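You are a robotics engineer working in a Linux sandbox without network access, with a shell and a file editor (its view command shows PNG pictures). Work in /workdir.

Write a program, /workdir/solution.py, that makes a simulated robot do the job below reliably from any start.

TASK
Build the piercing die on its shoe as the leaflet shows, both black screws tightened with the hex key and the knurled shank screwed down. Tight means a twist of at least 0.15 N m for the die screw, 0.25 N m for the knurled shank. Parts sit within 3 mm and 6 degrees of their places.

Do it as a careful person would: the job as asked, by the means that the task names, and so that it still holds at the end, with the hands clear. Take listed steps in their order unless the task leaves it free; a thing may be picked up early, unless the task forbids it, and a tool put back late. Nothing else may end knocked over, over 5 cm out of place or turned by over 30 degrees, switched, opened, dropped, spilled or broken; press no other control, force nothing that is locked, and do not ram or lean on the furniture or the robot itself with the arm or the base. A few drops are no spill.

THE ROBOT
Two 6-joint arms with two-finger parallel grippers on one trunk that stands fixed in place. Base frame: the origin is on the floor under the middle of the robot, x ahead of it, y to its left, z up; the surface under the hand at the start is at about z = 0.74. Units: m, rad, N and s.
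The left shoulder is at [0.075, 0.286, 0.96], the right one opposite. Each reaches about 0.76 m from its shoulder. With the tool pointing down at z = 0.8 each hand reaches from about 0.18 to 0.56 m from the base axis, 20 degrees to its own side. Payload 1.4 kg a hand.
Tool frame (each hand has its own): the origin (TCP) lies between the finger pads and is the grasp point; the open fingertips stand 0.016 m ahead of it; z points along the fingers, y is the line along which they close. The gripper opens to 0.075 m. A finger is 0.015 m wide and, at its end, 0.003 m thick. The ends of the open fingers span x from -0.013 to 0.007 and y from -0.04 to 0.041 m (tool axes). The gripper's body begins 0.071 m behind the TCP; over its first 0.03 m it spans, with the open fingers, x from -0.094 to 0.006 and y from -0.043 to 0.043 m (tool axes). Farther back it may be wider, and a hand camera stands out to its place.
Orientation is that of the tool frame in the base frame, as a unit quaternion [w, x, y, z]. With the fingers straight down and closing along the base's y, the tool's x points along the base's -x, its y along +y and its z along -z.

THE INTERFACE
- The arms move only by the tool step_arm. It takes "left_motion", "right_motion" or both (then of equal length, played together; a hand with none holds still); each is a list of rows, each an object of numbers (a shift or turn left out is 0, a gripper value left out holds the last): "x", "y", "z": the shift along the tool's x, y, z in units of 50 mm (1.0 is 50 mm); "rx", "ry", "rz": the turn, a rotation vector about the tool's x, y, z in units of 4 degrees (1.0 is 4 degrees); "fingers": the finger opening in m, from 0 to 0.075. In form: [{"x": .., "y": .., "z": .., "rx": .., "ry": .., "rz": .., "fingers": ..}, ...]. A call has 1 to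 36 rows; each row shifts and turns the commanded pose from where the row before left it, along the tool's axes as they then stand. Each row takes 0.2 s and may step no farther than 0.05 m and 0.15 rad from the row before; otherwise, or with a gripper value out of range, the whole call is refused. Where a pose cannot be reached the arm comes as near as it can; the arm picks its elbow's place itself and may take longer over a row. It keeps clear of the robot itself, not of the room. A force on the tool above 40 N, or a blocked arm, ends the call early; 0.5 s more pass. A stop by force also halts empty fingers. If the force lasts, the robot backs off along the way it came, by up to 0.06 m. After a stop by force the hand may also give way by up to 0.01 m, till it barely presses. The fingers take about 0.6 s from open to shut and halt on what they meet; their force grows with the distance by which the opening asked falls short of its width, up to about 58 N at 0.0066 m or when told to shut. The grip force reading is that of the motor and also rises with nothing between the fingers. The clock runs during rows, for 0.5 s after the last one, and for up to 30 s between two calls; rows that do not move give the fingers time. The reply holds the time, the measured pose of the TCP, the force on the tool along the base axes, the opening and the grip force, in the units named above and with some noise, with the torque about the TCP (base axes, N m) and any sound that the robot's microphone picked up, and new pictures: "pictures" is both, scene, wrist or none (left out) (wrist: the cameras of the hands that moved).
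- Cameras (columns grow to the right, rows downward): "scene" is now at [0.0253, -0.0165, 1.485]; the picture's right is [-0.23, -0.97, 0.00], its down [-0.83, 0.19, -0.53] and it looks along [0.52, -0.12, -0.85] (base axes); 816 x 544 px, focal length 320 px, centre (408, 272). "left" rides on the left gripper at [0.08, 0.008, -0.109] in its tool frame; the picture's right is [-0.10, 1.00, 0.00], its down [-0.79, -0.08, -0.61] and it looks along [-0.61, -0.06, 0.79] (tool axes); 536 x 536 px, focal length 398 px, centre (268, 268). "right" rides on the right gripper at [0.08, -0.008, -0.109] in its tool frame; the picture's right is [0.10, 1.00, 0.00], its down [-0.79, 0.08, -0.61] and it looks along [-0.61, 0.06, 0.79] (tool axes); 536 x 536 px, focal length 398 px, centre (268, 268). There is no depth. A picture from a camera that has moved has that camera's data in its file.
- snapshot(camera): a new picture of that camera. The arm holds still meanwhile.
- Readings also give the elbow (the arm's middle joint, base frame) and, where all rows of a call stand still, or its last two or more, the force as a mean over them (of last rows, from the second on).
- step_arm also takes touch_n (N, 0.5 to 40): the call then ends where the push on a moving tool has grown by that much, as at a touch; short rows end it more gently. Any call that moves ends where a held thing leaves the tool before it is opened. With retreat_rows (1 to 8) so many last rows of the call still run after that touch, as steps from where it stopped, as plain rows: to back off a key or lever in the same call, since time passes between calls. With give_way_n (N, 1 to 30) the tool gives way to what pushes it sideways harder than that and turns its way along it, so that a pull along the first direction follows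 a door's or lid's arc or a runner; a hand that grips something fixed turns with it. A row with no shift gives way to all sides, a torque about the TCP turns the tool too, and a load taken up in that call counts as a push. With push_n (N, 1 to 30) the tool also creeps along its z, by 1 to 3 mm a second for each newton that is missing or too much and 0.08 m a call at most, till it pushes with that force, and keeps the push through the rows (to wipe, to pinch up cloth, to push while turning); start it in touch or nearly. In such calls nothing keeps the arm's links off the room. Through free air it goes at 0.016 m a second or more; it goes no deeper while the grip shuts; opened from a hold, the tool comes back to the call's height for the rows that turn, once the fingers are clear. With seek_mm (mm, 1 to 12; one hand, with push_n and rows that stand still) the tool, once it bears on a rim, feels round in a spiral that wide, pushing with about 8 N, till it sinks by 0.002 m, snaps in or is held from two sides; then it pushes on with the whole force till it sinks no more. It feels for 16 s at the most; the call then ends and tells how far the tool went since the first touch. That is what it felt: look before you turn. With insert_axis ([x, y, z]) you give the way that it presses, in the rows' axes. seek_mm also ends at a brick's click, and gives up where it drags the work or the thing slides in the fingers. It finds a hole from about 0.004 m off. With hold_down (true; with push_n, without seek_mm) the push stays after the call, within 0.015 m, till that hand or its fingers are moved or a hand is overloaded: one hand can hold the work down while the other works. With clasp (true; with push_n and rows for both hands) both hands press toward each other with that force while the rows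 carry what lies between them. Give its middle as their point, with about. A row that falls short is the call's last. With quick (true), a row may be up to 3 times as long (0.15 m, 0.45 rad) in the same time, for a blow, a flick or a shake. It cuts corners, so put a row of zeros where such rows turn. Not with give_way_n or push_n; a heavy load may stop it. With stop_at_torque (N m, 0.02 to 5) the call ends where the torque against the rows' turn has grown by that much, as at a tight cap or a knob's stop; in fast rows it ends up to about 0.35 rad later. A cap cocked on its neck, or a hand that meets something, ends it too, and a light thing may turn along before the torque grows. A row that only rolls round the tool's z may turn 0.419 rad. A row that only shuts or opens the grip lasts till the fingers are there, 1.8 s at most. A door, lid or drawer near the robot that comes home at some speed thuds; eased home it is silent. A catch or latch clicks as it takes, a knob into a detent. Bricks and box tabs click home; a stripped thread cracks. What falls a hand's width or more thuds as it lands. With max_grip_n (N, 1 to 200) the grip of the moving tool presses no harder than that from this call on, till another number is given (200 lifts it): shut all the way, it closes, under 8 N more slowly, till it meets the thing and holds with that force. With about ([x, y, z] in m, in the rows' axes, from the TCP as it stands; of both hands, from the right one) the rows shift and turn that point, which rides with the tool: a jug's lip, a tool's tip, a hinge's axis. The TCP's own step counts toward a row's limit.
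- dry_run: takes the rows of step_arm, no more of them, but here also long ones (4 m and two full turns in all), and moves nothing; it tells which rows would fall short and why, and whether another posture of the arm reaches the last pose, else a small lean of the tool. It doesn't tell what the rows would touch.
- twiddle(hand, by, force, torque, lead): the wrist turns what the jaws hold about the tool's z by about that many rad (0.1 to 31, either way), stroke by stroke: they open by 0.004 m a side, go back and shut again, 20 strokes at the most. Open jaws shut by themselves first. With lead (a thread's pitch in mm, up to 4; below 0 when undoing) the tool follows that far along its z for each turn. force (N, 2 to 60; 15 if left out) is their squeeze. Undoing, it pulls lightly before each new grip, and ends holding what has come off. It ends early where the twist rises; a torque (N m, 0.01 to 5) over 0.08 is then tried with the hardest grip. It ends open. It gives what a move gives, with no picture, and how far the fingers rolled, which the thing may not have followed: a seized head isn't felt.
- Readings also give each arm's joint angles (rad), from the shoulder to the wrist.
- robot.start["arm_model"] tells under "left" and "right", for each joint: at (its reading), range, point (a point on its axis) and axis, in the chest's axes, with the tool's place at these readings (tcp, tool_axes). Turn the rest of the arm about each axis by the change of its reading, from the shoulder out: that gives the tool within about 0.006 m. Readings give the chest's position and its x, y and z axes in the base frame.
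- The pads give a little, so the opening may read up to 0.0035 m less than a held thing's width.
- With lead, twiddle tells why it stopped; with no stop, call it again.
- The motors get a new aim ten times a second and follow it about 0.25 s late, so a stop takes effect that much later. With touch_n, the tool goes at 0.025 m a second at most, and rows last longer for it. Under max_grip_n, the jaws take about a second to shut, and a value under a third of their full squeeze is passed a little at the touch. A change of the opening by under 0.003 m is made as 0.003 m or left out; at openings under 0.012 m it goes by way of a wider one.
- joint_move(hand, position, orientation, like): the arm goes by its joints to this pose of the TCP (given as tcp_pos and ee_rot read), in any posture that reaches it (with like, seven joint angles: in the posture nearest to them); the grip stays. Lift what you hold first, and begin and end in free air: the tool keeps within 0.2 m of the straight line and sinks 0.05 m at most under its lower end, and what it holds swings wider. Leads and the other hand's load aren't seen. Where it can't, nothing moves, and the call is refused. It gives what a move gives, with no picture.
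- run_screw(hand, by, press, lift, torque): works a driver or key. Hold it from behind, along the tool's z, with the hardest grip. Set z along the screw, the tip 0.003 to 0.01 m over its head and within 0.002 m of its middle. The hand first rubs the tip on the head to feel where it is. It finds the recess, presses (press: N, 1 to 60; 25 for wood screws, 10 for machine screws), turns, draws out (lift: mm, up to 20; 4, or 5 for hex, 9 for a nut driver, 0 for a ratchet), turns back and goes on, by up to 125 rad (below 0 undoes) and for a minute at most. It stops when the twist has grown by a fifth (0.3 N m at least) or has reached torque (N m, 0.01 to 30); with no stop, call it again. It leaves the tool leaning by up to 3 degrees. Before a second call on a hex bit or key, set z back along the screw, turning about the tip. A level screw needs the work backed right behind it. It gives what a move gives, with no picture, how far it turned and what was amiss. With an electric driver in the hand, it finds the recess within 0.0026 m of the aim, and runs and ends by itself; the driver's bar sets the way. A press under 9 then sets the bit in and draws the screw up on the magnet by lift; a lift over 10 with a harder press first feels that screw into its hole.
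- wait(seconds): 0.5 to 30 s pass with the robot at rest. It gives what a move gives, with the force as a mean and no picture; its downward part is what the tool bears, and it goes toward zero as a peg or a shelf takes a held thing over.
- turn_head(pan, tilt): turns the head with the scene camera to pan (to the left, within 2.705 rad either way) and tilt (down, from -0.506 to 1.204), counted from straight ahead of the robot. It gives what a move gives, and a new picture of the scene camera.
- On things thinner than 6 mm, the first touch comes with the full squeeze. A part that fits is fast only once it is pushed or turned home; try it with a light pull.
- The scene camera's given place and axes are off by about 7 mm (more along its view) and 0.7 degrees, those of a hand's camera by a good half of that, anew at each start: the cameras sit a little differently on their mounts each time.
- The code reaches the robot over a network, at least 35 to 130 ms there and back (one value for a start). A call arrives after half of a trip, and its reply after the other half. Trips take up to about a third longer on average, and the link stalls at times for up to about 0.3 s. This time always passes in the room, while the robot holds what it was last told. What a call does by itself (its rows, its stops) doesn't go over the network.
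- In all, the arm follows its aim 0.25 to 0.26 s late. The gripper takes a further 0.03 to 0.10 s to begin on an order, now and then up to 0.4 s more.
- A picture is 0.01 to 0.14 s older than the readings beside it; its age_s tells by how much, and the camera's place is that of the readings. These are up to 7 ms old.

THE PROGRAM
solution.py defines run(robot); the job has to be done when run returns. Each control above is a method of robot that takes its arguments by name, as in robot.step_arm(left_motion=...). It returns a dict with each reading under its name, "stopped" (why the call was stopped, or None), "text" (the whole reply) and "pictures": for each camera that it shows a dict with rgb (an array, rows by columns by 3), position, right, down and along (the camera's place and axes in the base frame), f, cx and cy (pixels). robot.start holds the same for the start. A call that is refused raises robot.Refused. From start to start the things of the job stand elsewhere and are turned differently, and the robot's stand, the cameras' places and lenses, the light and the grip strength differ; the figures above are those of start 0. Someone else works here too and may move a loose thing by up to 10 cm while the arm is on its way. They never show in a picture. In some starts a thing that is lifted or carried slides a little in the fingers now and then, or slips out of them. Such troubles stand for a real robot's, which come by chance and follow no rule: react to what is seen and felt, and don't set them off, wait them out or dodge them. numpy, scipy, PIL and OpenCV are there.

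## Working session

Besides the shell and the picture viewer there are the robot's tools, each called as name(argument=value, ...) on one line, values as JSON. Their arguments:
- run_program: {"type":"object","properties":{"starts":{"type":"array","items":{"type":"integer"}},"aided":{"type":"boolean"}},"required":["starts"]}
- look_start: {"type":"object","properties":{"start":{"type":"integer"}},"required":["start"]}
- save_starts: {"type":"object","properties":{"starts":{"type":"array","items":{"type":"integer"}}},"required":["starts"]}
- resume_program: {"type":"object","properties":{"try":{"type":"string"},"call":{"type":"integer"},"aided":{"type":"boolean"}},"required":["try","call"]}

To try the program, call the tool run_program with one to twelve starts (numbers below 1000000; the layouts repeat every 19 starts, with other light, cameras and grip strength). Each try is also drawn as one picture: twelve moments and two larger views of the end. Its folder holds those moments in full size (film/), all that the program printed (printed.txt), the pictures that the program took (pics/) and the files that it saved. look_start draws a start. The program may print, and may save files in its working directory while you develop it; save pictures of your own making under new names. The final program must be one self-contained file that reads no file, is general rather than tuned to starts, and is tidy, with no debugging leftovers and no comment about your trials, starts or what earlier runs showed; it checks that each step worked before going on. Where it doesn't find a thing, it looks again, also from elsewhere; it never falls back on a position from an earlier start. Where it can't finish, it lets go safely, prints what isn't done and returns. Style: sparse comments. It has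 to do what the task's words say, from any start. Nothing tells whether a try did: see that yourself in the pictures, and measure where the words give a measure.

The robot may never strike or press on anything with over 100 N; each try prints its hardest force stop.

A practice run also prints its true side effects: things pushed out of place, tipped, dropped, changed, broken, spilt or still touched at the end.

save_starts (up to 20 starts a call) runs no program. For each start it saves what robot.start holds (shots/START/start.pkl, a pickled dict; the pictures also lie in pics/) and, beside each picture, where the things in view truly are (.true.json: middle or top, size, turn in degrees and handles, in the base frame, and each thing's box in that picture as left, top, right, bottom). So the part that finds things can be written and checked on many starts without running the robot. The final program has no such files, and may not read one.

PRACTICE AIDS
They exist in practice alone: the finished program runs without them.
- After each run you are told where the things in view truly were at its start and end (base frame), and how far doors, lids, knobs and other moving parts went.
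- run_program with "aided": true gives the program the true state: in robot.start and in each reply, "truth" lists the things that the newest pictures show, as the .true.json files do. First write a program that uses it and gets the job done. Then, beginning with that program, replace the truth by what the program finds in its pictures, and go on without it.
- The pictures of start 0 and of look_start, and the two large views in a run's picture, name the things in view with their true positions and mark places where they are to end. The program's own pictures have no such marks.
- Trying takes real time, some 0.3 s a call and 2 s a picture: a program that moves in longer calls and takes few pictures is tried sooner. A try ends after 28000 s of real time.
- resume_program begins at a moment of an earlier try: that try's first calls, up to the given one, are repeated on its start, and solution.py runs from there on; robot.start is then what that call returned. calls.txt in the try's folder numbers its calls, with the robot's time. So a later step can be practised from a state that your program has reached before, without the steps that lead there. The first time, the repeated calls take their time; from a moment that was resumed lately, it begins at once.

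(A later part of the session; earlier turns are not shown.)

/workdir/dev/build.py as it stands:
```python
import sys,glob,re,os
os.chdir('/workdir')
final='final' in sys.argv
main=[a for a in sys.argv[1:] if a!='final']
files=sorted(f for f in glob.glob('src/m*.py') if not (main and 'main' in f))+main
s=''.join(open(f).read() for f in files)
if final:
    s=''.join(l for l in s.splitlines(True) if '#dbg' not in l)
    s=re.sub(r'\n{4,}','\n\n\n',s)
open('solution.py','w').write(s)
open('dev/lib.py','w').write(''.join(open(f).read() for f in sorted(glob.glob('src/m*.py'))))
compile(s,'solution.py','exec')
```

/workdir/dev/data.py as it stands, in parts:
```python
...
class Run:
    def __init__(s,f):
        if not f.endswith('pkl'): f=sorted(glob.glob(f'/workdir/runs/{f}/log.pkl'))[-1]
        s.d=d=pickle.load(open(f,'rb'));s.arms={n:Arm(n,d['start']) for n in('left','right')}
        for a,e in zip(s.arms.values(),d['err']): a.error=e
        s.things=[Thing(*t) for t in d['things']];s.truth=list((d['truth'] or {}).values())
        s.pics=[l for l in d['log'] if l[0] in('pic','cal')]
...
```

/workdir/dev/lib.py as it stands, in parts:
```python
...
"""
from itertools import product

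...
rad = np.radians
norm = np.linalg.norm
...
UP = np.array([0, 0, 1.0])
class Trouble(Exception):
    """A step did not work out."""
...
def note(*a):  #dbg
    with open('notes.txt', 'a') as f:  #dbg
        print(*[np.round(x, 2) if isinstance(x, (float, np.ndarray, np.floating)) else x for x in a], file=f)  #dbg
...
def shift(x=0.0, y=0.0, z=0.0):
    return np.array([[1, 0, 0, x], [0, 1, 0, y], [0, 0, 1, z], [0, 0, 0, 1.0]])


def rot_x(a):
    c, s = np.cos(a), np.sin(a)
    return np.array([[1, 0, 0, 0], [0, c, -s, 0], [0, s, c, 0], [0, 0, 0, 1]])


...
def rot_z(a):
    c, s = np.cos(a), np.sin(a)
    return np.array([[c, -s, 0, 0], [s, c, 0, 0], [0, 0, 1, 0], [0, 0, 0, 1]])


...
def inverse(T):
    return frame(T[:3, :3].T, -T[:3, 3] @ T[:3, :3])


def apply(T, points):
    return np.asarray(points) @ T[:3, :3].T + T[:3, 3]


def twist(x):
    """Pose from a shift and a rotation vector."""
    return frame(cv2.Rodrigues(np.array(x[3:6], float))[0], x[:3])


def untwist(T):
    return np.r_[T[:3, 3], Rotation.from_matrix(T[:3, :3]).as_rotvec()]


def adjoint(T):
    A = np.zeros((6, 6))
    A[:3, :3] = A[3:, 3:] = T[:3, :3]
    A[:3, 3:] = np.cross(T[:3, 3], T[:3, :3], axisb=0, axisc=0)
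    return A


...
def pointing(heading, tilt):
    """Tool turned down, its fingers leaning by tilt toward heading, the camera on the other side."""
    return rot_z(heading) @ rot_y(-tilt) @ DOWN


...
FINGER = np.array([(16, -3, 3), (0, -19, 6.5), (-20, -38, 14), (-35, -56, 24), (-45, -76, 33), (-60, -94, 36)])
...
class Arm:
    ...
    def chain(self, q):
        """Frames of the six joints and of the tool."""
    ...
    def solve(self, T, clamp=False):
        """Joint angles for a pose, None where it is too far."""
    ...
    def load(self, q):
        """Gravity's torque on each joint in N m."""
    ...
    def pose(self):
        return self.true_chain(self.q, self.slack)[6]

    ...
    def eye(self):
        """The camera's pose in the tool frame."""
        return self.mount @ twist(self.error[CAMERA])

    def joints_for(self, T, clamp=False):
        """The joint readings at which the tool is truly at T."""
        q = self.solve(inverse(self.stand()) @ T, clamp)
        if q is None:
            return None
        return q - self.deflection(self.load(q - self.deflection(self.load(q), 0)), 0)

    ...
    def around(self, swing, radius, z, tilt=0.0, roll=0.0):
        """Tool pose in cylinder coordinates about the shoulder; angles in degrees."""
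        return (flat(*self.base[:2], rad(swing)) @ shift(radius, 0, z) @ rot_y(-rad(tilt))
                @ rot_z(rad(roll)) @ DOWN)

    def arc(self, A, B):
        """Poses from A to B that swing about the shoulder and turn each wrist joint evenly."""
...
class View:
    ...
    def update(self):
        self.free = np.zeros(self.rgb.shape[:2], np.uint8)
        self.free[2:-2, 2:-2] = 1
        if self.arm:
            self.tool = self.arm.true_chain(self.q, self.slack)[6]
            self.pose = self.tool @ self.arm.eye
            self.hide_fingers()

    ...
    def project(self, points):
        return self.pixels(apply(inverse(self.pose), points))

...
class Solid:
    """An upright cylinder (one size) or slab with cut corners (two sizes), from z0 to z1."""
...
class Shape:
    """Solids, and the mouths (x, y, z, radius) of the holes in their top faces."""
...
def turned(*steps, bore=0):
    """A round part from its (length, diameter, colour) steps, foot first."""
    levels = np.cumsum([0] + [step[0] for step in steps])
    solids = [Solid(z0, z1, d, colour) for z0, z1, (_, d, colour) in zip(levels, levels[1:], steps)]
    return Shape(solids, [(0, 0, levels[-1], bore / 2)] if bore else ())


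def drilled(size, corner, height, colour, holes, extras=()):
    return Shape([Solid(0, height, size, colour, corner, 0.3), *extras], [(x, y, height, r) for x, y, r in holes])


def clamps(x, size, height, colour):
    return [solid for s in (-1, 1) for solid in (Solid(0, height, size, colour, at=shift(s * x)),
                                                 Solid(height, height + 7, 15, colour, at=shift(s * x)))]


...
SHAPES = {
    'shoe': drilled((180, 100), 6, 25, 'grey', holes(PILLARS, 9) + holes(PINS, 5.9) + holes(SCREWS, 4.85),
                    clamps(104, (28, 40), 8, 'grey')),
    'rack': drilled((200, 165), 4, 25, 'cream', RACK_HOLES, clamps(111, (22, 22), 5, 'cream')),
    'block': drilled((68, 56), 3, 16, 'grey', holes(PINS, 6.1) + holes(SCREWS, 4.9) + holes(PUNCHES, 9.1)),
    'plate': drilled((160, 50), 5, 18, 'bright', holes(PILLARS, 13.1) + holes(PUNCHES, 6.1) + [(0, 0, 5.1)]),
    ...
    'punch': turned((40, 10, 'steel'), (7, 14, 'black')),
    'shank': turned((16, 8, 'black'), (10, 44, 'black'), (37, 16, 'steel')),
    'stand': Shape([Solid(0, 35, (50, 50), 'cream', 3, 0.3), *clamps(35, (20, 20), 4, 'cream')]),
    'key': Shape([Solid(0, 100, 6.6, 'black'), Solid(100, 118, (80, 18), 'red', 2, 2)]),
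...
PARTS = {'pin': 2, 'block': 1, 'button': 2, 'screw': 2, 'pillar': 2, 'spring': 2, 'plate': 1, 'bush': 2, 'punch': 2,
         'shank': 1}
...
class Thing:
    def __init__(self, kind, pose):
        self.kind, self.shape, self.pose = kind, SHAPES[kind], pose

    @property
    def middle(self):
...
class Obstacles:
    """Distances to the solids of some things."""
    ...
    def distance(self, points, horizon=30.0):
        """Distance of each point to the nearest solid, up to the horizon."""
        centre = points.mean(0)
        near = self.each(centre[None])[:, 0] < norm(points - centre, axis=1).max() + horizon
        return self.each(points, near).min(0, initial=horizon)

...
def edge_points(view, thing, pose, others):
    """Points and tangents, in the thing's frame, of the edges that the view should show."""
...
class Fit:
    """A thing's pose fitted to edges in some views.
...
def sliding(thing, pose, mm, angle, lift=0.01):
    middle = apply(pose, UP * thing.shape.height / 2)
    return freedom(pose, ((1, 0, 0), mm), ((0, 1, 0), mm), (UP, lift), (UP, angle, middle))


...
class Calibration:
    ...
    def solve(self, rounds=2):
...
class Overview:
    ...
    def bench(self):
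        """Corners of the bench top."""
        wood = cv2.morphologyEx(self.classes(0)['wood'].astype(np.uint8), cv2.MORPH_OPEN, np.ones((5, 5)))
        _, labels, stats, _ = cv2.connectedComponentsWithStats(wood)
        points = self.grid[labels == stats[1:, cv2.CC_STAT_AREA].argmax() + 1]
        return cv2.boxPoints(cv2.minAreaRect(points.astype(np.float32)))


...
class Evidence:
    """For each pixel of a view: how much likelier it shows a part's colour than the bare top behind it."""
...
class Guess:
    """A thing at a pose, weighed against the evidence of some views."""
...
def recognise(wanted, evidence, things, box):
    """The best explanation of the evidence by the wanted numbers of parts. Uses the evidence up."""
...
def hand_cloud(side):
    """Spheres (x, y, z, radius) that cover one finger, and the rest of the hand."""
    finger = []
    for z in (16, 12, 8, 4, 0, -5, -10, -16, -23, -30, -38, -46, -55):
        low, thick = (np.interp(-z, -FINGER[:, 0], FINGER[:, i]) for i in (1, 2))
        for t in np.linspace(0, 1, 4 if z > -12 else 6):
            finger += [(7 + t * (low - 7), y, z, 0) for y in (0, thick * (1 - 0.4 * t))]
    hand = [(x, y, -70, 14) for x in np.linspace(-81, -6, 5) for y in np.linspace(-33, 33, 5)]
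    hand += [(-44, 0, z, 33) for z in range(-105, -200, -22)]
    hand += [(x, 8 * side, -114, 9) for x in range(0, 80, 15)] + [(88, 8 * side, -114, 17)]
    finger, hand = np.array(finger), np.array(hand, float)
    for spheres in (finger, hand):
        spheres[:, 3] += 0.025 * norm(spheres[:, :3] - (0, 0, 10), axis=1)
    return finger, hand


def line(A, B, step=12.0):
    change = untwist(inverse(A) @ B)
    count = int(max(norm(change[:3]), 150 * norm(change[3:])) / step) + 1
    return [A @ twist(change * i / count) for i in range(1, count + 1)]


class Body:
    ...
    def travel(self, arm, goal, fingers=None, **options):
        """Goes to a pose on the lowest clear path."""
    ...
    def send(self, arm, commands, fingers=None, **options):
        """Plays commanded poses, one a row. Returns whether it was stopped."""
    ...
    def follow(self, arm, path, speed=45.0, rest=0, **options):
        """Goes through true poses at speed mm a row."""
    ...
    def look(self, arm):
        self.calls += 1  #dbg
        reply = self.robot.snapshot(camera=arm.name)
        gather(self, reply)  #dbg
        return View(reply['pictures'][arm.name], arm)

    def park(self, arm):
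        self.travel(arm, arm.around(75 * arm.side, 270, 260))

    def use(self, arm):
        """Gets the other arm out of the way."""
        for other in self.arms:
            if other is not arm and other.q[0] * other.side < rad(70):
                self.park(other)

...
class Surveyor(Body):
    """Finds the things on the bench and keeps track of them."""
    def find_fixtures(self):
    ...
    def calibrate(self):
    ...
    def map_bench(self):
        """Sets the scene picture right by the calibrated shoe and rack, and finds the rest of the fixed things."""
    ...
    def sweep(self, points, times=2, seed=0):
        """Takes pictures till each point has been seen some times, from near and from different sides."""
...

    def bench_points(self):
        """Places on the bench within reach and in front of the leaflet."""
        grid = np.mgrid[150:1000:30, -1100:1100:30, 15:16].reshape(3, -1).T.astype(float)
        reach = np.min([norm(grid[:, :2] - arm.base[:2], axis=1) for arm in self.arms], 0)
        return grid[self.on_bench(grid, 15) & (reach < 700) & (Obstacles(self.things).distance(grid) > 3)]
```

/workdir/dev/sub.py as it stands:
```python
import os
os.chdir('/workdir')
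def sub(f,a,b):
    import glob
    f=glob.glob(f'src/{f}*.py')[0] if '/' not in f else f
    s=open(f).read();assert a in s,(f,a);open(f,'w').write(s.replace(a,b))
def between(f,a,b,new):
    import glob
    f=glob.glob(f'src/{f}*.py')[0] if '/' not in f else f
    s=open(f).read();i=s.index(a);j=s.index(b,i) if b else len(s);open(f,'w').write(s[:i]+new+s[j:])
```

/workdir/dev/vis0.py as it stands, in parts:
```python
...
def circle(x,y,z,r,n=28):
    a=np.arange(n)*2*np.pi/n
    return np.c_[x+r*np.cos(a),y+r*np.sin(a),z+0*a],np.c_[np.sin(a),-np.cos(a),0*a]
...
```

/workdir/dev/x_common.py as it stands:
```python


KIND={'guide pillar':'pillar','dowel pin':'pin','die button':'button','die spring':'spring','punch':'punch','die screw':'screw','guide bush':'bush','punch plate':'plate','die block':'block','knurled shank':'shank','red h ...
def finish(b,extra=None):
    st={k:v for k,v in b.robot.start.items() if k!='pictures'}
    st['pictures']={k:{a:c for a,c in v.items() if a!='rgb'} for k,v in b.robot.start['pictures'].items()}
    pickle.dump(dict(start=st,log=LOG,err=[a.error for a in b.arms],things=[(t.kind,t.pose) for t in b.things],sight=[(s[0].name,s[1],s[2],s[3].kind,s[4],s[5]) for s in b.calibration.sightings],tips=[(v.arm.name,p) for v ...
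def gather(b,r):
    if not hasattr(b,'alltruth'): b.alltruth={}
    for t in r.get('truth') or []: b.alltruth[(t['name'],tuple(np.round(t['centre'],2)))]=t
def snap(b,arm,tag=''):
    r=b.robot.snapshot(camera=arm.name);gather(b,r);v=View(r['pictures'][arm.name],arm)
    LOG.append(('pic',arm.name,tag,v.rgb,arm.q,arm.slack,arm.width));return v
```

```bash
cd /workdir; head -12 runs/012_start2/calls.txt | cut -c1-200; tail -2 runs/012_start2/calls.txt | cut -c1-200; PYTHONPATH=dev python - <<'E'
from sub import *
sub('m3',"'shank': turned((16, 8, 'black'), (10, 44, 'black'), (37, 16, 'steel')),","'shank': turned((16, 7, 'black'), (10, 44, 'black'), (37, 20, 'steel')),")
sub('m3',"Shape([Solid(0, 35, (50, 50), 'cream', 3, 0.3), *clamps(35, (20, 20), 4, 'cream')]),","drilled((50, 50), 3, 25, 'cream', [(0, 0, 4.4)], clamps(35, (20, 20), 4, 'cream')),")
E
cat > dev/x_settle.py <<'E'


def run(robot):
    b=Surveyor(robot);a=b.arms[1];b.headroom=0
    b.park(b.arms[0])
    rng=np.random.default_rng(1)
    for k in range(6):
        T=a.around(rng.uniform(0,40),rng.uniform(330,440),rng.uniform(170,200),rng.uniform(0,20),rng.uniform(-60,60))
        b.follow(a,a.arc(a.pose,T),30)
        qg=a.joints_for(T);note('--',k)
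        for it in range(8):
            qc=a.solve(a.command)
            note(it,'cmd-q',np.degrees(qc-a.q),'goal-q',np.degrees(qg-a.q),'xyz',a.pose[:3,3]-T[:3,3],'F',a.force)
            C=a.chain(qc+(qg-a.q))[6]
            b.send(a,[C]*(1 if k<3 else 3))
    # slow ramps
    for ax in range(3):
        note('ramp',ax);C0=a.command;P0=a.reading
        for s in [.5,1,1.5,2,2.5,3,3.5,4,3.5,3,2.5,2,1.5,1,.5,0]:
            d=np.zeros(3);d[ax]=s
            b.send(a,[shift(*d)@C0]);note(s,a.reading[:3,3]-P0[:3,3],np.degrees(a.solve(a.command)-a.q))
    print(b.reply['text'][:1500])
    robot.turn_head(pan=2.6,tilt=-0.4)
E
python dev/build.py dev/x_common.py dev/x_settle.py
```

```text
1 2.8 s step_arm
2 5.8 s step_arm
3 6.9 s turn_head
4 13.2 s step_arm
5 13.3 s snapshot
6 17.0 s step_arm
7 17.0 s snapshot
8 21.6 s step_arm
9 21.6 s snapshot
10 25.9 s step_arm
11 26.0 s snapshot
12 28.9 s step_arm
102 184.2 s step_arm
103 186.9 s turn_head
```

run_program(starts=[1])

```text
start 1: the program ran to its end; ended at 101 s after 104 calls; force stops 0; side effects: none; picture: runs/013_start1/film.png
truly, at the start (base frame, m): guide pillar middle [0.493, 0.22, 0.801], turned -90.0 degrees; dowel pin middle [0.571, 0.049, 0.757], turned -74.0 degrees; die button middle [0.655, 0.178, 0.752], turned 39.0 degrees; die spring middle [0.592, -0.161, 0.765], turned 62.0 degrees; punch middle [0.355, -0.022, 0.764], turned 161.0 degrees; guide pillar middle [0.493, 0.17, 0.801], turned -90.0 degrees; dowel pin middle [0.605, 0.137, 0.757], turned 37.0 degrees; die button middle [0.375, 0.023, 0.752], turned -173.0 degrees; die spring middle [0.535, -0.288, 0.765], turned 70.0 degrees; guide bush middle [0.48, -0.378, 0.753], turned -77.0 degrees; punch middle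 [0.273, -0.118, 0.764], turned -120.0 degrees; die block middle [0.356, -0.33, 0.748], turned 153.0 degrees; punch plate middle [0.361, -0.175, 0.749], turned 80.0 degrees; die screw middle [0.599, -0.094, 0.745], turned 7.0 degrees; die screw middle [0.57, 0.097, 0.745], turned -115.0 degrees; knurled shank middle [0.651, 0.09, 0.759], turned 116.0 degrees
truly, at the end (base frame, m): guide pillar middle [0.493, 0.22, 0.801], turned -90.0 degrees; punch middle [0.355, -0.022, 0.764], turned 161.0 degrees; guide pillar middle [0.493, 0.17, 0.801], turned -90.0 degrees; die button middle [0.375, 0.023, 0.752], turned -173.0 degrees; punch middle [0.273, -0.118, 0.764], turned -120.0 degrees; punch plate middle [0.361, -0.175, 0.749], turned 80.0 degrees; die screw middle [0.599, -0.094, 0.745], turned 7.0 degrees; die screw middle [0.57, 0.097, 0.745], turned -115.0 degrees; knurled shank middle [0.651, 0.09, 0.759], turned 116.0 degrees; leaflet middle [0.781, -0.188, 0.873], turned -87.0 degrees
time_s: 98.3
left_tcp_pos: [0.1316, 0.5647, 1.0016]
left_ee_rot: [0.007, -0.607, 0.794, 0.01]
left_contact_force: [0.0, -1.1, -0.7]
left_ft_torque: [0.04, 0.01, 0.0]
left_gripper_width: 0.075
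left_grasp_force: 0.0
left_joint angles: [-1.304, 0.157, 0.0, 1.566, 1.396, 1.578, 0.003]
left_elbow: [0.0762, 0.359, 1.221]
right_tcp_pos: [0.4027, -0.109, 0.9204]
right_ee_rot: [0.034, -0.677, 0.735, -0.005]
right_contact_force: [1.0, 1.1, 0.8]
right_ft_torque: [-0.02, 0.02, -0.05]
right_gripper_width: 0.075
right_grasp_force: 0.1
right_joint angles: [0.595, 0.52, 0.0, 1.4, 1.154, 1.571, -0.892]
right_elbow: [0.185, -0.2152, 1.189]
right joints allow a turn about the tool's z of: [3.142, -1.047]
chest position: [-0.0001, -0.0, 0.96]
chest axes: [[1.0, 0.0, 0.0], [0.0, 1.0, 0.0], [0.0, 0.0, 1.0]]
head pan, tilt: [-0.129, 0.894]
```

```bash
cd /workdir; cat runs/013_start1/notes.txt
```

```text
-- 0
0 cmd-q [-0.19  0.24  0.06 -0.58  0.3  -0.01] goal-q [-0.19  0.24  0.06 -0.58  0.3  -0.01] xyz [-1.88 -0.52  1.59] F [-5.1 -3.1 -1.2]
1 cmd-q [-0.15 -0.21  0.52 -0.8   0.33 -0.09] goal-q [ 0.04 -0.45  0.46 -0.21  0.03 -0.07] xyz [ 0.88  0.34 -1.13] F [-4.9 -1.4 -0.2]
2 cmd-q [-0.13 -0.43  0.48 -0.63  0.4  -0.15] goal-q [ 0.02 -0.22 -0.04  0.16  0.07 -0.07] xyz [ 0.3   0.02 -1.73] F [3.2 2.  0.5]
3 cmd-q [-0.2  -0.47  0.34 -0.39  0.41 -0.23] goal-q [-0.07 -0.04 -0.14  0.25  0.01 -0.08] xyz [ 0.24  0.17 -0.85] F [ 0.7 -0.2 -1.7]
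4 cmd-q [-0.11 -0.53  0.5  -0.32  0.47 -0.12] goal-q [ 0.09 -0.05  0.16  0.07  0.06  0.11] xyz [1.07 0.04 0.43] F [-1.1 -0.7 -1.1]
5 cmd-q [-0.06 -0.13 -0.15  0.14  0.41 -0.08] goal-q [ 0.06  0.4  -0.65  0.46 -0.06  0.04] xyz [-0.87 -0.29 -0.05] F [ 5.1  0.7 -0.3]
6 cmd-q [-0.03 -0.01 -0.03  0.12  0.37 -0.  ] goal-q [ 0.02  0.11  0.12 -0.03 -0.05  0.08] xyz [0.55 0.17 1.43] F [-5.8 -0.5 -0.7]
7 cmd-q [-0.03 -0.12  0.26 -0.09  0.25  0.1 ] goal-q [ 0.   -0.11  0.29 -0.2  -0.12  0.1 ] xyz [0.41 0.34 0.55] F [-5.  -1.2 -1.8]
-- 1
0 cmd-q [-0.03 -0.11  0.11  0.21  0.04 -0.35] goal-q [-0.03 -0.11  0.11  0.21  0.04 -0.35] xyz [ 0.95  0.56 -0.23] F [-1.3  0.  -0.8]
1 cmd-q [-0.12 -0.12  0.11  0.26  0.16 -0.42] goal-q [-0.09 -0.01  0.    0.06  0.12 -0.08] xyz [ 0.1   0.3  -0.12] F [ 0.9 -1.   0.4]
2 cmd-q [-0.17 -0.24  0.31 -0.    0.26 -0.4 ] goal-q [-0.05 -0.12  0.2  -0.27  0.1   0.03] xyz [-0.38  0.3  -0.1 ] F [-4.  -1.9 -1.1]
3 cmd-q [-0.04 -0.32  0.23 -0.18  0.13 -0.31] goal-q [ 0.13 -0.08 -0.08 -0.18 -0.13  0.08] xyz [-1.03 -0.33 -0.88] F [2.3 1.1 0.5]
4 cmd-q [-0.13 -0.21  0.08 -0.17  0.2  -0.24] goal-q [-0.09  0.11 -0.16  0.01  0.07  0.07] xyz [-0.58 -0.08 -0.01] F [ 5.5  0.6 -0.1]
5 cmd-q [-0.19 -0.2   0.09 -0.24  0.28 -0.09] goal-q [-0.06  0.01  0.01 -0.07  0.08  0.15] xyz [-0.14  0.03  0.09] F [-2.6  0.2 -1.1]
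6 cmd-q [-0.21 -0.22  0.21 -0.39  0.35  0.02] goal-q [-0.03 -0.02  0.12 -0.15  0.07  0.12] xyz [-0.01  0.06  0.39] F [-1.3 -0.6 -0.8]
7 cmd-q [ 0.09 -0.16  0.13 -0.32  0.01 -0.04] goal-q [ 0.3   0.05 -0.09  0.07 -0.34 -0.06] xyz [ 0.16 -0.82  0.19] F [1.4 1.2 0.8]
-- 2
0 cmd-q [ 0.04 -0.5   0.34 -0.39  0.04  0.54] goal-q [ 0.04 -0.5   0.34 -0.39  0.04  0.54] xyz [ 0.14 -0.42 -1.73] F [ 3.9  1.9 -0.1]
1 cmd-q [-0.01 -0.22 -0.04 -0.1   0.05  0.25] goal-q [-0.05  0.29 -0.38  0.28  0.01 -0.29] xyz [-0.4  -0.54  0.11] F [-1.2 -0.9 -1.9]
2 cmd-q [ 0.03 -0.26  0.37 -0.13 -0.01  0.01] goal-q [ 0.03 -0.04  0.41 -0.03 -0.06 -0.25] xyz [1.63 0.77 1.67] F [-3.8 -1.2  0.7]
3 cmd-q [ 0.06 -0.11 -0.09  0.1   0.03 -0.02] goal-q [ 0.03  0.15 -0.46  0.24  0.04 -0.03] xyz [-0.97 -0.75 -1.16] F [4.1 1.8 0.5]
4 cmd-q [ 0.09 -0.09  0.06  0.17 -0.06 -0.15] goal-q [ 0.03  0.02  0.15  0.06 -0.09 -0.12] xyz [0.84 0.54 0.89] F [-0.4 -1.9 -0.8]
5 cmd-q [ 0.06  0.01 -0.23  0.33 -0.12 -0.21] goal-q [-0.03  0.1  -0.29  0.16 -0.06 -0.07] xyz [-0.67 -0.29 -0.67] F [3.7 2.  0.2]
6 cmd-q [ 0.08  0.19 -0.21  0.36 -0.18 -0.22] goal-q [ 0.02  0.18  0.02  0.04 -0.07 -0.  ] xyz [0.27 0.29 1.29] F [-4.3 -1.  -2. ]
7 cmd-q [ 0.03 -0.29  0.46 -0.21 -0.26 -0.14] goal-q [-0.05 -0.48  0.67 -0.57 -0.07  0.07] xyz [ 0.45  0.48 -0.16] F [-2.2 -2.1 -1.8]
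-- 3
0 cmd-q [-0.02  0.22 -0.03  0.26 -0.14 -0.36] goal-q [-0.02  0.22 -0.03  0.26 -0.14 -0.36] xyz [0.73 0.88 1.08] F [ 0.6  0.3 -0.1]
1 cmd-q [-0.04  0.01  0.27 -0.06 -0.02 -0.05] goal-q [-0.01 -0.22  0.3  -0.32  0.12  0.3 ] xyz [-0.03  0.3   0.03] F [-4.1 -0.3 -0.2]
2 cmd-q [ 0.06 -0.13  0.39 -0.28  0.1   0.26] goal-q [ 0.09 -0.14  0.12 -0.22  0.12  0.31] xyz [-0.23 -0.39 -0.26] F [1.3 0.1 1.5]
3 cmd-q [-0.   -0.28  0.47 -0.42  0.11  0.38] goal-q [-0.06 -0.15  0.09 -0.14  0.01  0.13] xyz [-0.21  0.01 -0.46] F [-0.6  0.3  1. ]
4 cmd-q [-0.15 -0.14  0.03 -0.11  0.2   0.47] goal-q [-0.14  0.14 -0.44  0.31  0.09  0.09] xyz [-0.83  0.09 -1.07] F [3.6 1.3 0.3]
5 cmd-q [-0.2  -0.1   0.16  0.11  0.29  0.48] goal-q [-0.05  0.04  0.13  0.21  0.09  0.  ] xyz [1.39 0.62 0.59] F [-1.9 -0.4 -1.6]
6 cmd-q [-0.04 -0.08  0.09  0.16  0.36  0.38] goal-q [ 0.17  0.03 -0.07  0.06  0.07 -0.1 ] xyz [ 0.15 -0.89 -0.17] F [ 2.5 -0.1  1.7]
7 cmd-q [ 0.03 -0.03  0.01  0.25  0.32  0.27] goal-q [ 0.06  0.05 -0.08  0.09 -0.04 -0.11] xyz [ 0.14 -0.59 -0.08] F [3.3 0.3 0.9]
-- 4
0 cmd-q [-0.04 -0.21  0.03 -0.23 -0.08  0.42] goal-q [-0.04 -0.21  0.03 -0.23 -0.08  0.42] xyz [-1.07 -0.43 -1.4 ] F [-0.9 -0.8 -0.8]
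1 cmd-q [-0.09 -0.32  0.3  -0.28  0.05  0.4 ] goal-q [-0.05 -0.11  0.26 -0.05  0.14 -0.02] xyz [1.11 0.28 0.73] F [ 2.5  2.1 -1. ]
2 cmd-q [-0.13 -0.25  0.12 -0.19  0.18  0.29] goal-q [-0.04  0.07 -0.18  0.09  0.13 -0.11] xyz [-0.12 -0.66 -0.34] F [1.7 2.9 1.4]
3 cmd-q [ 0.07 -0.19  0.12 -0.2   0.01  0.15] goal-q [ 0.2   0.07  0.   -0.01 -0.17 -0.14] xyz [ 0.32 -0.35  0.34] F [-0.7 -0.7 -0.9]
4 cmd-q [ 0.22 -0.14  0.15 -0.21 -0.13  0.06] goal-q [ 0.15  0.05  0.03 -0.01 -0.15 -0.09] xyz [ 0.39 -0.34  0.34] F [-0.2 -0.1 -0.5]
5 cmd-q [ 0.12 -0.16  0.21 -0.16 -0.1   0.1 ] goal-q [-0.09 -0.02  0.06  0.05  0.04  0.04] xyz [0.31 0.37 0.24] F [-2.3 -1.9 -0.7]
6 cmd-q [ 0.09 -0.23  0.3  -0.22 -0.18  0.1 ] goal-q [-0.03 -0.07  0.09 -0.06 -0.08  0.  ] xyz [-0.07  0.49 -0.05] F [-0.2  0.4  1.3]
7 cmd-q [ 0.08 -0.3   0.41 -0.3  -0.27  0.08] goal-q [-0.01 -0.07  0.11 -0.08 -0.09 -0.02] xyz [-0.04  0.52  0.05] F [0.1 0.7 0.6]
-- 5
0 cmd-q [-0.04  0.01  0.04  0.06  0.32  0.27] goal-q [-0.04  0.01  0.04  0.06  0.32  0.27] xyz [0.34 0.11 0.4 ] F [-4.3 -2.2 -1.9]
1 cmd-q [-0.08 -0.14  0.31  0.02  0.41  0.39] goal-q [-0.04 -0.15  0.26 -0.04  0.09  0.11] xyz [0.54 0.9  0.2 ] F [ 0.7 -0.2  1.1]
2 cmd-q [-0.11 -0.29  0.55  0.    0.51  0.5 ] goal-q [-0.04 -0.15  0.25 -0.02  0.09  0.11] xyz [0.54 0.9  0.1 ] F [0.5 0.7 0.4]
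3 cmd-q [-0.19 -0.23  0.08  0.01  0.44  0.5 ] goal-q [-0.08  0.05 -0.48  0.01 -0.07  0.  ] xyz [-2.2  -0.48 -1.65] F [3.3 2.8 0.1]
4 cmd-q [-0.03 -0.32  0.62 -0.39  0.39  0.25] goal-q [ 0.17 -0.08  0.55 -0.4  -0.04 -0.25] xyz [ 1.15 -0.07  1.8 ] F [-4.6 -1.3 -0.5]
5 cmd-q [ 0.07 -0.37  0.41 -0.32  0.16  0.08] goal-q [ 0.09 -0.05 -0.22  0.07 -0.23 -0.17] xyz [-0.53 -0.53 -1.37] F [2.7 1.9 1.4]
6 cmd-q [ 0.16 -0.35  0.31 -0.2   0.01 -0.08] goal-q [ 0.09  0.02 -0.1   0.12 -0.15 -0.17] xyz [ 0.28 -0.25 -0.39] F [-1.6 -0.1 -0.6]
7 cmd-q [ 0.07 -0.42  0.56 -0.22 -0.15 -0.24] goal-q [-0.08 -0.07  0.25 -0.02 -0.16 -0.16] xyz [0.64 1.08 0.49] F [0.  1.5 0. ]
ramp 0
0.5 [0.  0.  0.1] [-0.04 -0.34  0.37 -0.26 -0.02 -0.05]
1 [1.3 0.5 1.3] [ 0.02 -0.32  0.64 -0.35 -0.17 -0.11]
1.5 [1.4 0.5 1.3] [-0.06 -0.23  0.49 -0.27 -0.05 -0.03]
2 [ 1.1 -0.4  0.1] [ 0.03 -0.11  0.04 -0.07 -0.15 -0.11]
2.5 [ 1.1 -0.5  0. ] [-0.01 -0.12  0.02 -0.15 -0.13 -0.08]
3 [ 1.7 -0.4  0.7] [ 0.01  0.07 -0.09 -0.   -0.16  0.07]
3.5 [ 2.6 -0.1  1. ] [ 0.01  0.08 -0.02  0.04 -0.18  0.06]
4 [ 2.6 -0.1  1. ] [-0.03  0.18 -0.17  0.09 -0.18  0.1 ]
3.5 [2.7 0.  1. ] [ 0.01  0.04  0.03  0.02 -0.18  0.07]
3 [2.7 0.  1. ] [ 0.05 -0.05  0.18 -0.03 -0.18  0.03]
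2.5 [2.7 0.  1. ] [ 0.09 -0.15  0.33 -0.08 -0.19 -0.01]
2 [2.4 0.1 0.8] [ 0.09 -0.21  0.37 -0.07 -0.19 -0.02]
1.5 [1.8 0.9 1.2] [-0.02 -0.26  0.54 -0.19 -0.18 -0.07]
1 [ 0.1 -0.2  0.1] [-0.01 -0.25  0.25 -0.25 -0.13 -0.08]
0.5 [ 0.  -0.2  0. ] [ 0.02 -0.44  0.51 -0.43 -0.12 -0.11]
0 [-1.4 -0.2  0. ] [-0.05 -0.27  0.25 -0.34 -0.11 -0.04]
ramp 1
0.5 [0. 0. 0.] [ 0.01 -0.2   0.14 -0.3  -0.12 -0.1 ]
1 [ 0.  -0.1  0. ] [ 0.08 -0.12  0.02 -0.26 -0.12 -0.16]
1.5 [-0.1  0.3  0. ] [ 0.07 -0.07 -0.06 -0.23 -0.13 -0.32]
2 [0.1 1.1 0.3] [ 0.07  0.09 -0.22 -0.01 -0.16 -0.32]
2.5 [-0.1  1.5  0.2] [ 0.06  0.15 -0.33  0.04 -0.16 -0.39]
3 [-0.1  2.7  0.6] [-0.02  0.06 -0.11 -0.09 -0.16 -0.31]
3.5 [-0.1  2.8  0.6] [ 0.03  0.23 -0.36  0.1  -0.18 -0.36]
4 [0.  2.8 0.6] [ 0.09  0.28 -0.43  0.13 -0.18 -0.43]
3.5 [0.  2.8 0.6] [ 0.04  0.21 -0.33  0.09 -0.18 -0.37]
3 [1.  2.5 1.3] [ 0.05  0.01  0.12 -0.14 -0.06 -0.3 ]
2.5 [1.1 2.5 1.3] [ 0.   -0.07  0.25 -0.18 -0.06 -0.25]
2 [1.1 2.5 1.2] [-0.06 -0.14  0.33 -0.2  -0.06 -0.2 ]
1.5 [1.1 2.5 1.2] [-0.11 -0.21  0.43 -0.23 -0.05 -0.14]
1 [0.5 1.5 0.8] [-0.06 -0.18  0.32 -0.27 -0.15 -0.03]
0.5 [0.  0.5 0. ] [-0.05 -0.27  0.25 -0.34 -0.11 -0.04]
0 [-0.1  0.5  0. ] [-0.12 -0.32  0.32 -0.36 -0.11  0.03]
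ramp 2
0.5 [0.1 0.4 0.4] [-0.1  -0.29  0.28 -0.25 -0.24  0.02]
1 [0.2 0.5 0.9] [-0.15 -0.31  0.29 -0.23 -0.12  0.06]
1.5 [0.3 0.5 0.9] [-0.15 -0.34  0.23 -0.13 -0.12  0.06]
2 [1.7 0.4 2.3] [ 0.01 -0.26  0.33  0.02 -0.18  0.07]
2.5 [1.7 0.4 2.2] [-0.05 -0.37  0.33  0.03 -0.05  0.04]
3 [1.7 0.4 2.2] [-0.05 -0.38  0.24  0.13 -0.05  0.04]
3.5 [0.8 0.5 2.8] [-0.09 -0.21  0.02  0.17 -0.16  0.  ]
4 [1.2 0.6 3.1] [-0.12 -0.29  0.09  0.2  -0.05  0.03]
3.5 [1.2 0.6 3.1] [-0.12 -0.28  0.18  0.09 -0.05  0.03]
3 [1.2 0.2 3.1] [-0.07 -0.22  0.2   0.01 -0.05 -0.02]
2.5 [1.2 0.1 3.1] [-0.06 -0.19  0.27 -0.09 -0.05 -0.03]
2 [1.1 0.1 3.1] [-0.07 -0.16  0.34 -0.18 -0.05 -0.02]
1.5 [ 0.4 -0.4  2. ] [-0.03 -0.21  0.28 -0.32 -0.13 -0.06]
1 [ 0.4 -0.5  1.9] [-0.02 -0.19  0.34 -0.4  -0.13 -0.07]
0.5 [ 0.5 -0.6  1.3] [-0.   -0.2   0.33 -0.38 -0.13 -0.09]
0 [ 0.5 -0.7  1.3] [ 0.01 -0.17  0.4  -0.48 -0.13 -0.1 ]
```

```bash
cd /workdir
cat > src/m7_plan.py <<'E'


# ---------------------------------------------------------------- choosing grasps

# Which solids of a part the fingers may take, and how far under their tops.
GRIPPED = {'pin': {0: (7, 10, 14)}, 'button': {1: (3, 5)}, 'screw': {1: (2.5, 4.5)}, 'pillar': {0: (18, 35)},
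           'spring': {0: (10, 18)}, 'bush': {1: (3, 5)}, 'punch': {1: (3, 5)}, 'shank': {2: (10, 18), 1: (5,)},
           'block': {0: (6, 8)}, 'plate': {0: (8, 10)}, 'key': {1: (9, 12)}}
PINCHES = ((2, 12), (0, 8), (-3, 3))
REVERSIBLE = ('pin', 'pillar', 'spring')


def on_pads(points):
    x, z = points[:, 0], points[:, 2]
    return (x < 7) & (z < 16) & (z > -12) & (x > np.interp(-z, -FINGER[:, 0], FINGER[:, 1]))


class Hold:
    """A way to hold a part: the tool's pose in the part's frame, and the width between the fingers."""

    def __init__(self, pose, width, cost):
        self.pose, self.width, self.cost = pose, width, cost


@cache
def holds(kind):
    shape, found = SHAPES[kind], []
    itself = Obstacles([Thing(kind, np.eye(4))])
    finger, hand = hand_cloud(0)
    for index, depths in GRIPPED[kind].items():
        solid = shape.solids[index]
        middle, half = solid.pose[2, 3], solid.half
        ways = [(0, 2 * half[1], 0)] + [(np.pi / 2, 2 * half[0], 2)] * (kind == 'block')
        span = np.arange(0.25 - half[2], half[2], 0.5)
        face = np.array(list(product([0] if solid.round else (-6, -3, 0, 3, 6), [0], middle + span)))
        for (turn, width, extra), tilt, depth, (x, z) in product(ways, range(-64, 81, 8), depths, PINCHES):
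            T = rot_z(turn) @ shift(z=middle + half[2] - depth) @ pointing(0, rad(tilt)) @ shift(-x, 0, -z)
            contact = on_pads(apply(inverse(T), apply(rot_z(turn), face))).mean() * 2 * half[2]
            cloud = np.vstack([finger + (0, width / 2 + 3, 0, 0), hand])
            if contact > 5 and (itself.distance(apply(T, cloud[:, :3])) - cloud[:, 3]).min() > 1:
                found.append(Hold(T, width, extra + (tilt / 35) ** 2 + 14 / min(contact, 20)))
    return sorted(found, key=lambda hold: hold.cost)


def variants(kind, pose):
    """The poses in which a part looks the same."""
    shape = SHAPES[kind]
    if not shape.round:
        return [pose, pose @ rot_z(np.pi)]
    if pose[2, 2] < -0.9 and kind in REVERSIBLE:
        pose = pose @ shift(z=shape.height) @ rot_x(np.pi)
    if abs(pose[2, 2]) > 0.9:
        return [pose @ rot_z(rad(a)) for a in range(0, 360, 15)]
    ends = [pose] + [pose @ shift(z=shape.height) @ rot_x(np.pi)] * (kind in REVERSIBLE)
    return [T @ rot_z(np.arctan2(T[2, 1], T[2, 0]) + a) for T in ends for a in (0, np.pi)]


class Stance:
    """Where a hand stands at a part, how far it rises from there and how wide it opens."""

    def __init__(self, arm, hold, part, rise, opening, cost):
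        self.arm, self.hold, self.part, self.rise, self.opening, self.cost = arm, hold, part, rise, opening, cost
        self.tool = part @ hold.pose


class Site:
    """The ways in which the hands can come straight down on a part at a pose."""

    def __init__(self, body, thing, pose, rise=None):
        self.body, self.poses, self.known = body, variants(thing.kind, pose), {}
        self.top = apply(pose, thing.shape.vertices)[:, 2].max()
        self.rise = rise
        others = body.others(thing)
        self.firm = Obstacles([t for t in others if t.firm] + [Thing(thing.kind, pose)])
        self.loose = Obstacles([t for t in others if not t.firm])

    def stance(self, arm, hold):
        if (arm, hold) not in self.known:
            self.known[arm, hold] = self.search(arm, hold)
        return self.known[arm, hold]

    def search(self, arm, hold):
        options, best = [], None
        for part in self.poses:
            T = part @ hold.pose
            rise = self.rise or self.top + 28 - T[2, 3]
            if T[2, 2] < 0 and (margin := arm.margin(T)) > 0.03:
                margin = min(margin, arm.margin(shift(z=rise) @ T))
                if margin > 0.03:
                    options.append((0.12 / min(margin, 0.6), part, T, rise))
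        for strain, part, T, rise in sorted(options, key=lambda o: o[0]):
            for room in (7, 3.5):
                if best and best.cost < strain + 2 / room + 0.1:
                    break
                opening = min(hold.width + 2 * room, 75)
                cost = strain + 2 / room + self.crowding(self.body.cloud(arm, opening), T, rise)
                if cost < (best.cost if best else 50):
                    best = Stance(arm, hold, part, rise, opening, cost)
        return best

    def crowding(self, cloud, T, rise):
        points, radii = apply(T, cloud[:, :3]), cloud[:, 3]
        floor = (points[:, 2] - radii).min()
        if floor < 0.3:
            return np.inf
        firm, loose = min(floor, 6), 12
        for z in np.linspace(0, rise, 2 + int(rise / 22)):
            firm = min(firm, (self.firm.distance(points + z * UP, 60) - radii).min())
            loose = min(loose, (self.loose.distance(points + z * UP, 60) - radii).min())
            if firm < 0.3 or loose < 0.8:
                return np.inf
        return 1.2 / firm + 8 / loose - 0.8


def transfer(arms, kind, source, target, bound=np.inf):
    """The cheapest pair of stances that carries a part from one site to another, with its cost."""
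    best = None
    for hold in holds(kind):
        if hold.cost + 1.5 > bound:
            break
        for arm in arms:
            if (a := source.stance(arm, hold)) and hold.cost + a.cost + 0.7 < bound and (b := target.stance(arm, hold)):
                if hold.cost + a.cost + b.cost < bound:
                    bound = hold.cost + a.cost + b.cost
                    best = (bound, a, b)
    return best
E
PYTHONPATH=dev python - <<'E'
from sub import *
sub('m0',"from itertools import product","from functools import cache\nfrom itertools import product")
sub('m3',"""    def __init__(self, kind, pose):
        self.kind, self.shape, self.pose = kind, SHAPES[kind], pose
""","""    def __init__(self, kind, pose):
        self.kind, self.shape, self.pose = kind, SHAPES[kind], pose
        self.firm = kind not in PARTS and kind != 'key'
""")
sub('m5',"hand += [(-44, 0, z, 33) for z in range(-105, -200, -22)]","hand += [(-44, 0, z, 33) for z in range(-105, -200, -22)] + [(-44, 0, -175, 44)]")
sub('m6',"""    def bench_points(self):""","""    def fixed(self):
        return [t for t in self.things if t.firm or t.kind == 'key']

    def evidence(self, views):
        return [Evidence(view, self.bench, self.fixed()) for view in views]

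    def take_stock(self):
        views = self.sweep(self.bench_points())
        for view in self.views:
            view.update()
        box = np.r_[self.bench.min(0), self.bench.max(0)]
        self.things += recognise(PARTS, self.evidence(self.views + views), self.things, box)
        self.headroom = 0.0

    def bench_points(self):""")
E
cat > src/m8_hands.py <<'E'


# ---------------------------------------------------------------- handling parts

class Handler(Surveyor):
    """Picks parts up and sets them down."""

    def stay(self, arm, rows=1, **options):
        return self.send(arm, [arm.command] * rows, **options)

    def slide(self, arm, goal, speed=12.0, **options):
        return self.follow(arm, line(arm.pose, goal)[1:-1] + [goal], speed, **options)

    def settle(self, arm, goal, point, tolerance, tries=3):
        """Nudges the arm till a point of the tool is near where it should be."""
        for _ in range(tries):
            miss = apply(goal, point) - apply(arm.pose, point)
            note('   miss', miss)  #dbg
            if norm(miss) < tolerance:
                break
            self.send(arm, [shift(*0.7 * np.clip(miss, -6, 6)) @ arm.command])

    def spot(self, thing, view):
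        """Finds a part anew near where it was. Returns whether it is there."""
        others = self.others(thing)
        guess = Guess(thing.kind, thing.pose, self.evidence([view]), others).search(8, rad(16))
        pose = guess.thing.pose
        fit = Fit([view], thing, pose, sliding(thing, pose, 1.5, 0.05, 0.5), others, (4, 3, 2, 2))
        note('  spot', thing.kind, 'q', guess.quality, guess.cover, 'share', fit.share, fit.count, guess.thing.middle - thing.middle, fit.moved if fit.share else '')  #dbg
        thing.pose = fit.pose if fit.share > 0.4 else pose
        shot(self, view, 'spot', thing)  #dbg
        return guess.quality > 0.25 or fit.share > 0.6

    def pick(self, thing, stance):
        arm, hold = stance.arm, stance.hold
        thing.pose = stance.part
        self.use(arm)
        self.travel(arm, shift(z=stance.rise) @ stance.tool, fingers=min(stance.opening + 20, 75), rest=1)
        if not self.spot(thing, self.look(arm)):
            raise Trouble(f'the {thing.kind} is not where it was')
        goal = thing.pose @ hold.pose
        self.slide(arm, shift(z=stance.rise) @ goal, fingers=stance.opening)
        self.slide(arm, shift(z=2) @ goal)
        self.settle(arm, goal, (0, 0, 10), 1.2)
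        shot(self, self.look(arm), 'down', thing)  #dbg
        self.stay(arm, 1, fingers=0)
        note('  grip', arm.width, hold.width, untwist(inverse(goal) @ arm.pose) * [1, 1, 1, 57, 57, 57])  #dbg
        grip = inverse(arm.pose) @ thing.pose
        slip = untwist(grip @ hold.pose) * (1, 0, 1, 0, 1, 0)
        self.held, self.grip = thing, twist(slip) @ inverse(hold.pose)
        self.slide(arm, shift(z=max(stance.rise, 35)) @ goal)

    def check_grip(self, arm, view):
        thing = self.held
        pose = view.tool @ self.grip
        pinch = adjoint(inverse(self.grip) @ shift(z=8))
        fit = Fit([view], thing, pose, pinch @ np.diag([1.2, 0.5, 1.2, 0.01, 0.025, 0.01]), (), (5, 3, 2, 2))
        note('  in hand', fit.share, fit.count, fit.moved * [1.2, .5, 1.2, .57, 1.43, .57] if fit.share else '', arm.width)  #dbg
        if fit.share > 0.4:
            self.grip = inverse(view.tool) @ fit.pose
        thing.pose = view.tool @ self.grip

    def release(self, arm, stance):
        self.held.pose = arm.pose @ self.grip
        self.held = None
        self.stay(arm, 1, fingers=stance.opening)
        self.slide(arm, shift(z=stance.rise) @ arm.pose)
E
cat >> dev/x_common.py <<'E'
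def shot(b,v,tag,*things,half=110):
    import copy
    b.shots=getattr(b,'shots',0)+1
    if not os.path.exists('shots'): os.mkdir('shots')
    im=np.clip((v.rgb[:,:,::-1]/255.)**.8*255,0,255).astype(np.uint8);s=360/half/2
    c=np.clip(v.project(things[0].middle).astype(int),half,536-half)
    im=cv2.resize(im[c[1]-half:c[1]+half,c[0]-half:c[0]+half],(360,360),interpolation=cv2.INTER_CUBIC)
    for t,col in zip(things,[(0,255,0),(0,255,255),(255,0,255),(255,255,0)]):
        P=edge_points(v,t,t.pose,[o for o in b.things if o is not t and o.kind!=t.kind or norm(o.middle-t.middle)>20])[0]
        for p in v.project(apply(t.pose,P)): cv2.circle(im,tuple(np.round(((p-c+half+.5)*s-.5)*8).astype(int).tolist()),6,col,-1,cv2.LINE_AA,3)
    cv2.putText(im,f'{b.calls} {tag} {things[0].kind}',(3,14),0,.5,(255,255,255),1,cv2.LINE_AA)
    cv2.imwrite(f'shots/{b.calls:04d}_{tag}.png',im)
    pickle.dump(dict(view=v,tag=tag,things=things,all=b.things,held=b.held,grip=b.grip,bench=b.bench),open(f'shots/{b.calls:04d}_{tag}.pkl','wb'))
def save(b,tag=''):
    st={k:v for k,v in b.__dict__.items() if k not in('robot','reply','views','truth')}
    pickle.dump(st,open(f'state{b.calls}.pkl','wb'));note('== state',b.calls,tag)
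def restore(cls,robot,f):
    b=cls.__new__(cls);b.__dict__.update(pickle.load(open('/workdir/runs/'+f,'rb')));b.robot=robot;b.views=[];return b
def bye(b):
    for a in b.arms: b.park(a)
    b.robot.turn_head(pan=2.6,tilt=-0.4)
E
cat > dev/x_a.py <<'E'


def run(robot):
    b=Handler(robot);b.find_fixtures();gather(b,b.reply);b.calibrate();b.map_bench()
    b.take_stock();save(b)
    bye(b);finish(b)
E
python dev/build.py dev/x_common.py dev/x_a.py
```

```text
(no output)
```

run_program(starts=[1,0])

```text
start 1: the program crashed; ended at 178 s after 92 calls; force stops 0; side effects: none; picture: runs/014_start1/film.png
truly, at the start (base frame, m): guide pillar middle [0.493, 0.22, 0.801], turned -90.0 degrees; dowel pin middle [0.571, 0.049, 0.757], turned -74.0 degrees; die button middle [0.655, 0.178, 0.752], turned 39.0 degrees; die spring middle [0.592, -0.161, 0.765], turned 62.0 degrees; punch middle [0.355, -0.022, 0.764], turned 161.0 degrees; guide pillar middle [0.493, 0.17, 0.801], turned -90.0 degrees; dowel pin middle [0.605, 0.137, 0.757], turned 37.0 degrees; die button middle [0.375, 0.023, 0.752], turned -173.0 degrees; die spring middle [0.535, -0.288, 0.765], turned 70.0 degrees; guide bush middle [0.48, -0.378, 0.753], turned -77.0 degrees; punch middle [0.273, -0.118, 0.764], turned -120.0 degrees; die block middle [0.356, -0.33, 0.748], turned 153.0 degrees; punch plate middle [0.361, -0.175, 0.749], turned 80.0 degrees; die screw middle [0.599, -0.094, 0.745], turned 7.0 degrees; die screw middle [0.57, 0.097, 0.745], turned -115.0 degrees; knurled shank middle [0.651, 0.09, 0.759], turned 116.0 degrees
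truly, at the end (base frame, m): guide pillar middle [0.493, 0.22, 0.801], turned -90.0 degrees; dowel pin middle [0.571, 0.049, 0.757], turned -74.0 degrees; die button middle [0.655, 0.178, 0.752], turned 39.0 degrees; die spring middle [0.592, -0.161, 0.765], turned 62.0 degrees; guide bush middle [0.35, -0.593, 0.753], turned 149.0 degrees; punch middle [0.355, -0.022, 0.764], turned 161.0 degrees; guide pillar middle [0.493, 0.17, 0.801], turned -90.0 degrees; dowel pin middle [0.605, 0.137, 0.757], turned 37.0 degrees; die button middle [0.375, 0.023, 0.752], turned -173.0 degrees; die spring middle [0.535, -0.288, 0.765], turned 70.0 degrees; guide bush middle [0.48, -0.378, 0.753], turned -77.0 degrees; punch middle [0.273, -0.118, 0.764], turned -120.0 degrees; die block middle [0.356, -0.33, 0.748], turned 153.0 degrees; punch plate middle [0.361, -0.175, 0.749], turned 80.0 degrees; die screw middle [0.599, -0.094, 0.745], turned 7.0 degrees; die screw middle [0.57, 0.097, 0.745], turned -115.0 degrees
Traceback (most recent call last):
  File "solution.py", line 1542, in run
    b.take_stock();save(b)
                   ~~~~^^^
  File "solution.py", line 1532, in save
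    pickle.dump(st,open(f'state{b.calls}.pkl','wb'));note('== state',b.calls,tag)
    ~~~~~~~~~~~^^^^^^^^^^^^^^^^^^^^^^^^^^^^^^^^^^^^^
_pickle.PicklingError: Can't pickle <class '<run_path>.Arm'>: import of module '<run_path>' failed

start 0: the program crashed; ended at 158 s after 84 calls; force stops 0; side effects: none; picture: runs/014_start0/film.png
truly, at the start (base frame, m): guide pillar middle [0.543, 0.17, 0.801], turned -90.0 degrees; dowel pin middle [0.351, 0.018, 0.757], turned 85.0 degrees; die button middle [0.639, 0.057, 0.752], turned 127.0 degrees; die spring middle [0.608, -0.252, 0.765], turned 170.0 degrees; guide bush middle [0.384, -0.483, 0.753], turned 12.0 degrees; punch middle [0.46, -0.041, 0.764], turned 135.0 degrees; guide pillar middle [0.543, 0.12, 0.801], turned -90.0 degrees; dowel pin middle [0.64, -0.068, 0.757], turned 45.0 degrees; die button middle [0.355, 0.138, 0.752], turned -172.0 degrees; die spring middle [0.368, -0.235, 0.765], turned -133.0 degrees; guide bush middle [0.41, -0.542, 0.753], turned 16.0 degrees; punch middle [0.495, 0.293, 0.764], turned -67.0 degrees; die block middle [0.561, -0.335, 0.748], turned -111.0 degrees; punch plate middle [0.39, -0.366, 0.749], turned 92.0 degrees; die screw middle [0.377, 0.073, 0.745], turned -111.0 degrees; die screw middle [0.359, -0.143, 0.745], turned -143.0 degrees
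truly, at the end (base frame, m): guide pillar middle [0.543, 0.17, 0.801], turned -90.0 degrees; dowel pin middle [0.351, 0.018, 0.757], turned 85.0 degrees; die button middle [0.639, 0.057, 0.752], turned 127.0 degrees; die spring middle [0.608, -0.252, 0.765], turned 170.0 degrees; guide bush middle [0.384, -0.483, 0.753], turned 12.0 degrees; punch middle [0.46, -0.041, 0.764], turned 135.0 degrees; guide pillar middle [0.543, 0.12, 0.801], turned -90.0 degrees; dowel pin middle [0.64, -0.068, 0.757], turned 45.0 degrees; die button middle [0.355, 0.138, 0.752], turned -172.0 degrees; die spring middle [0.368, -0.235, 0.765], turned -133.0 degrees; guide bush middle [0.41, -0.542, 0.753], turned 16.0 degrees; punch middle [0.495, 0.293, 0.764], turned -67.0 degrees; die block middle [0.561, -0.335, 0.748], turned -111.0 degrees; punch plate middle [0.39, -0.366, 0.749], turned 92.0 degrees; die screw middle [0.377, 0.073, 0.745], turned -111.0 degrees; die screw middle [0.359, -0.143, 0.745], turned -143.0 degrees
Traceback (most recent call last):
  File "solution.py", line 1542, in run
    b.take_stock();save(b)
                   ~~~~^^^
  File "solution.py", line 1532, in save
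    pickle.dump(st,open(f'state{b.calls}.pkl','wb'));note('== state',b.calls,tag)
    ~~~~~~~~~~~^^^^^^^^^^^^^^^^^^^^^^^^^^^^^^^^^^^^^
_pickle.PicklingError: Can't pickle <class '<run_path>.Arm'>: import of module '<run_path>' failed
```

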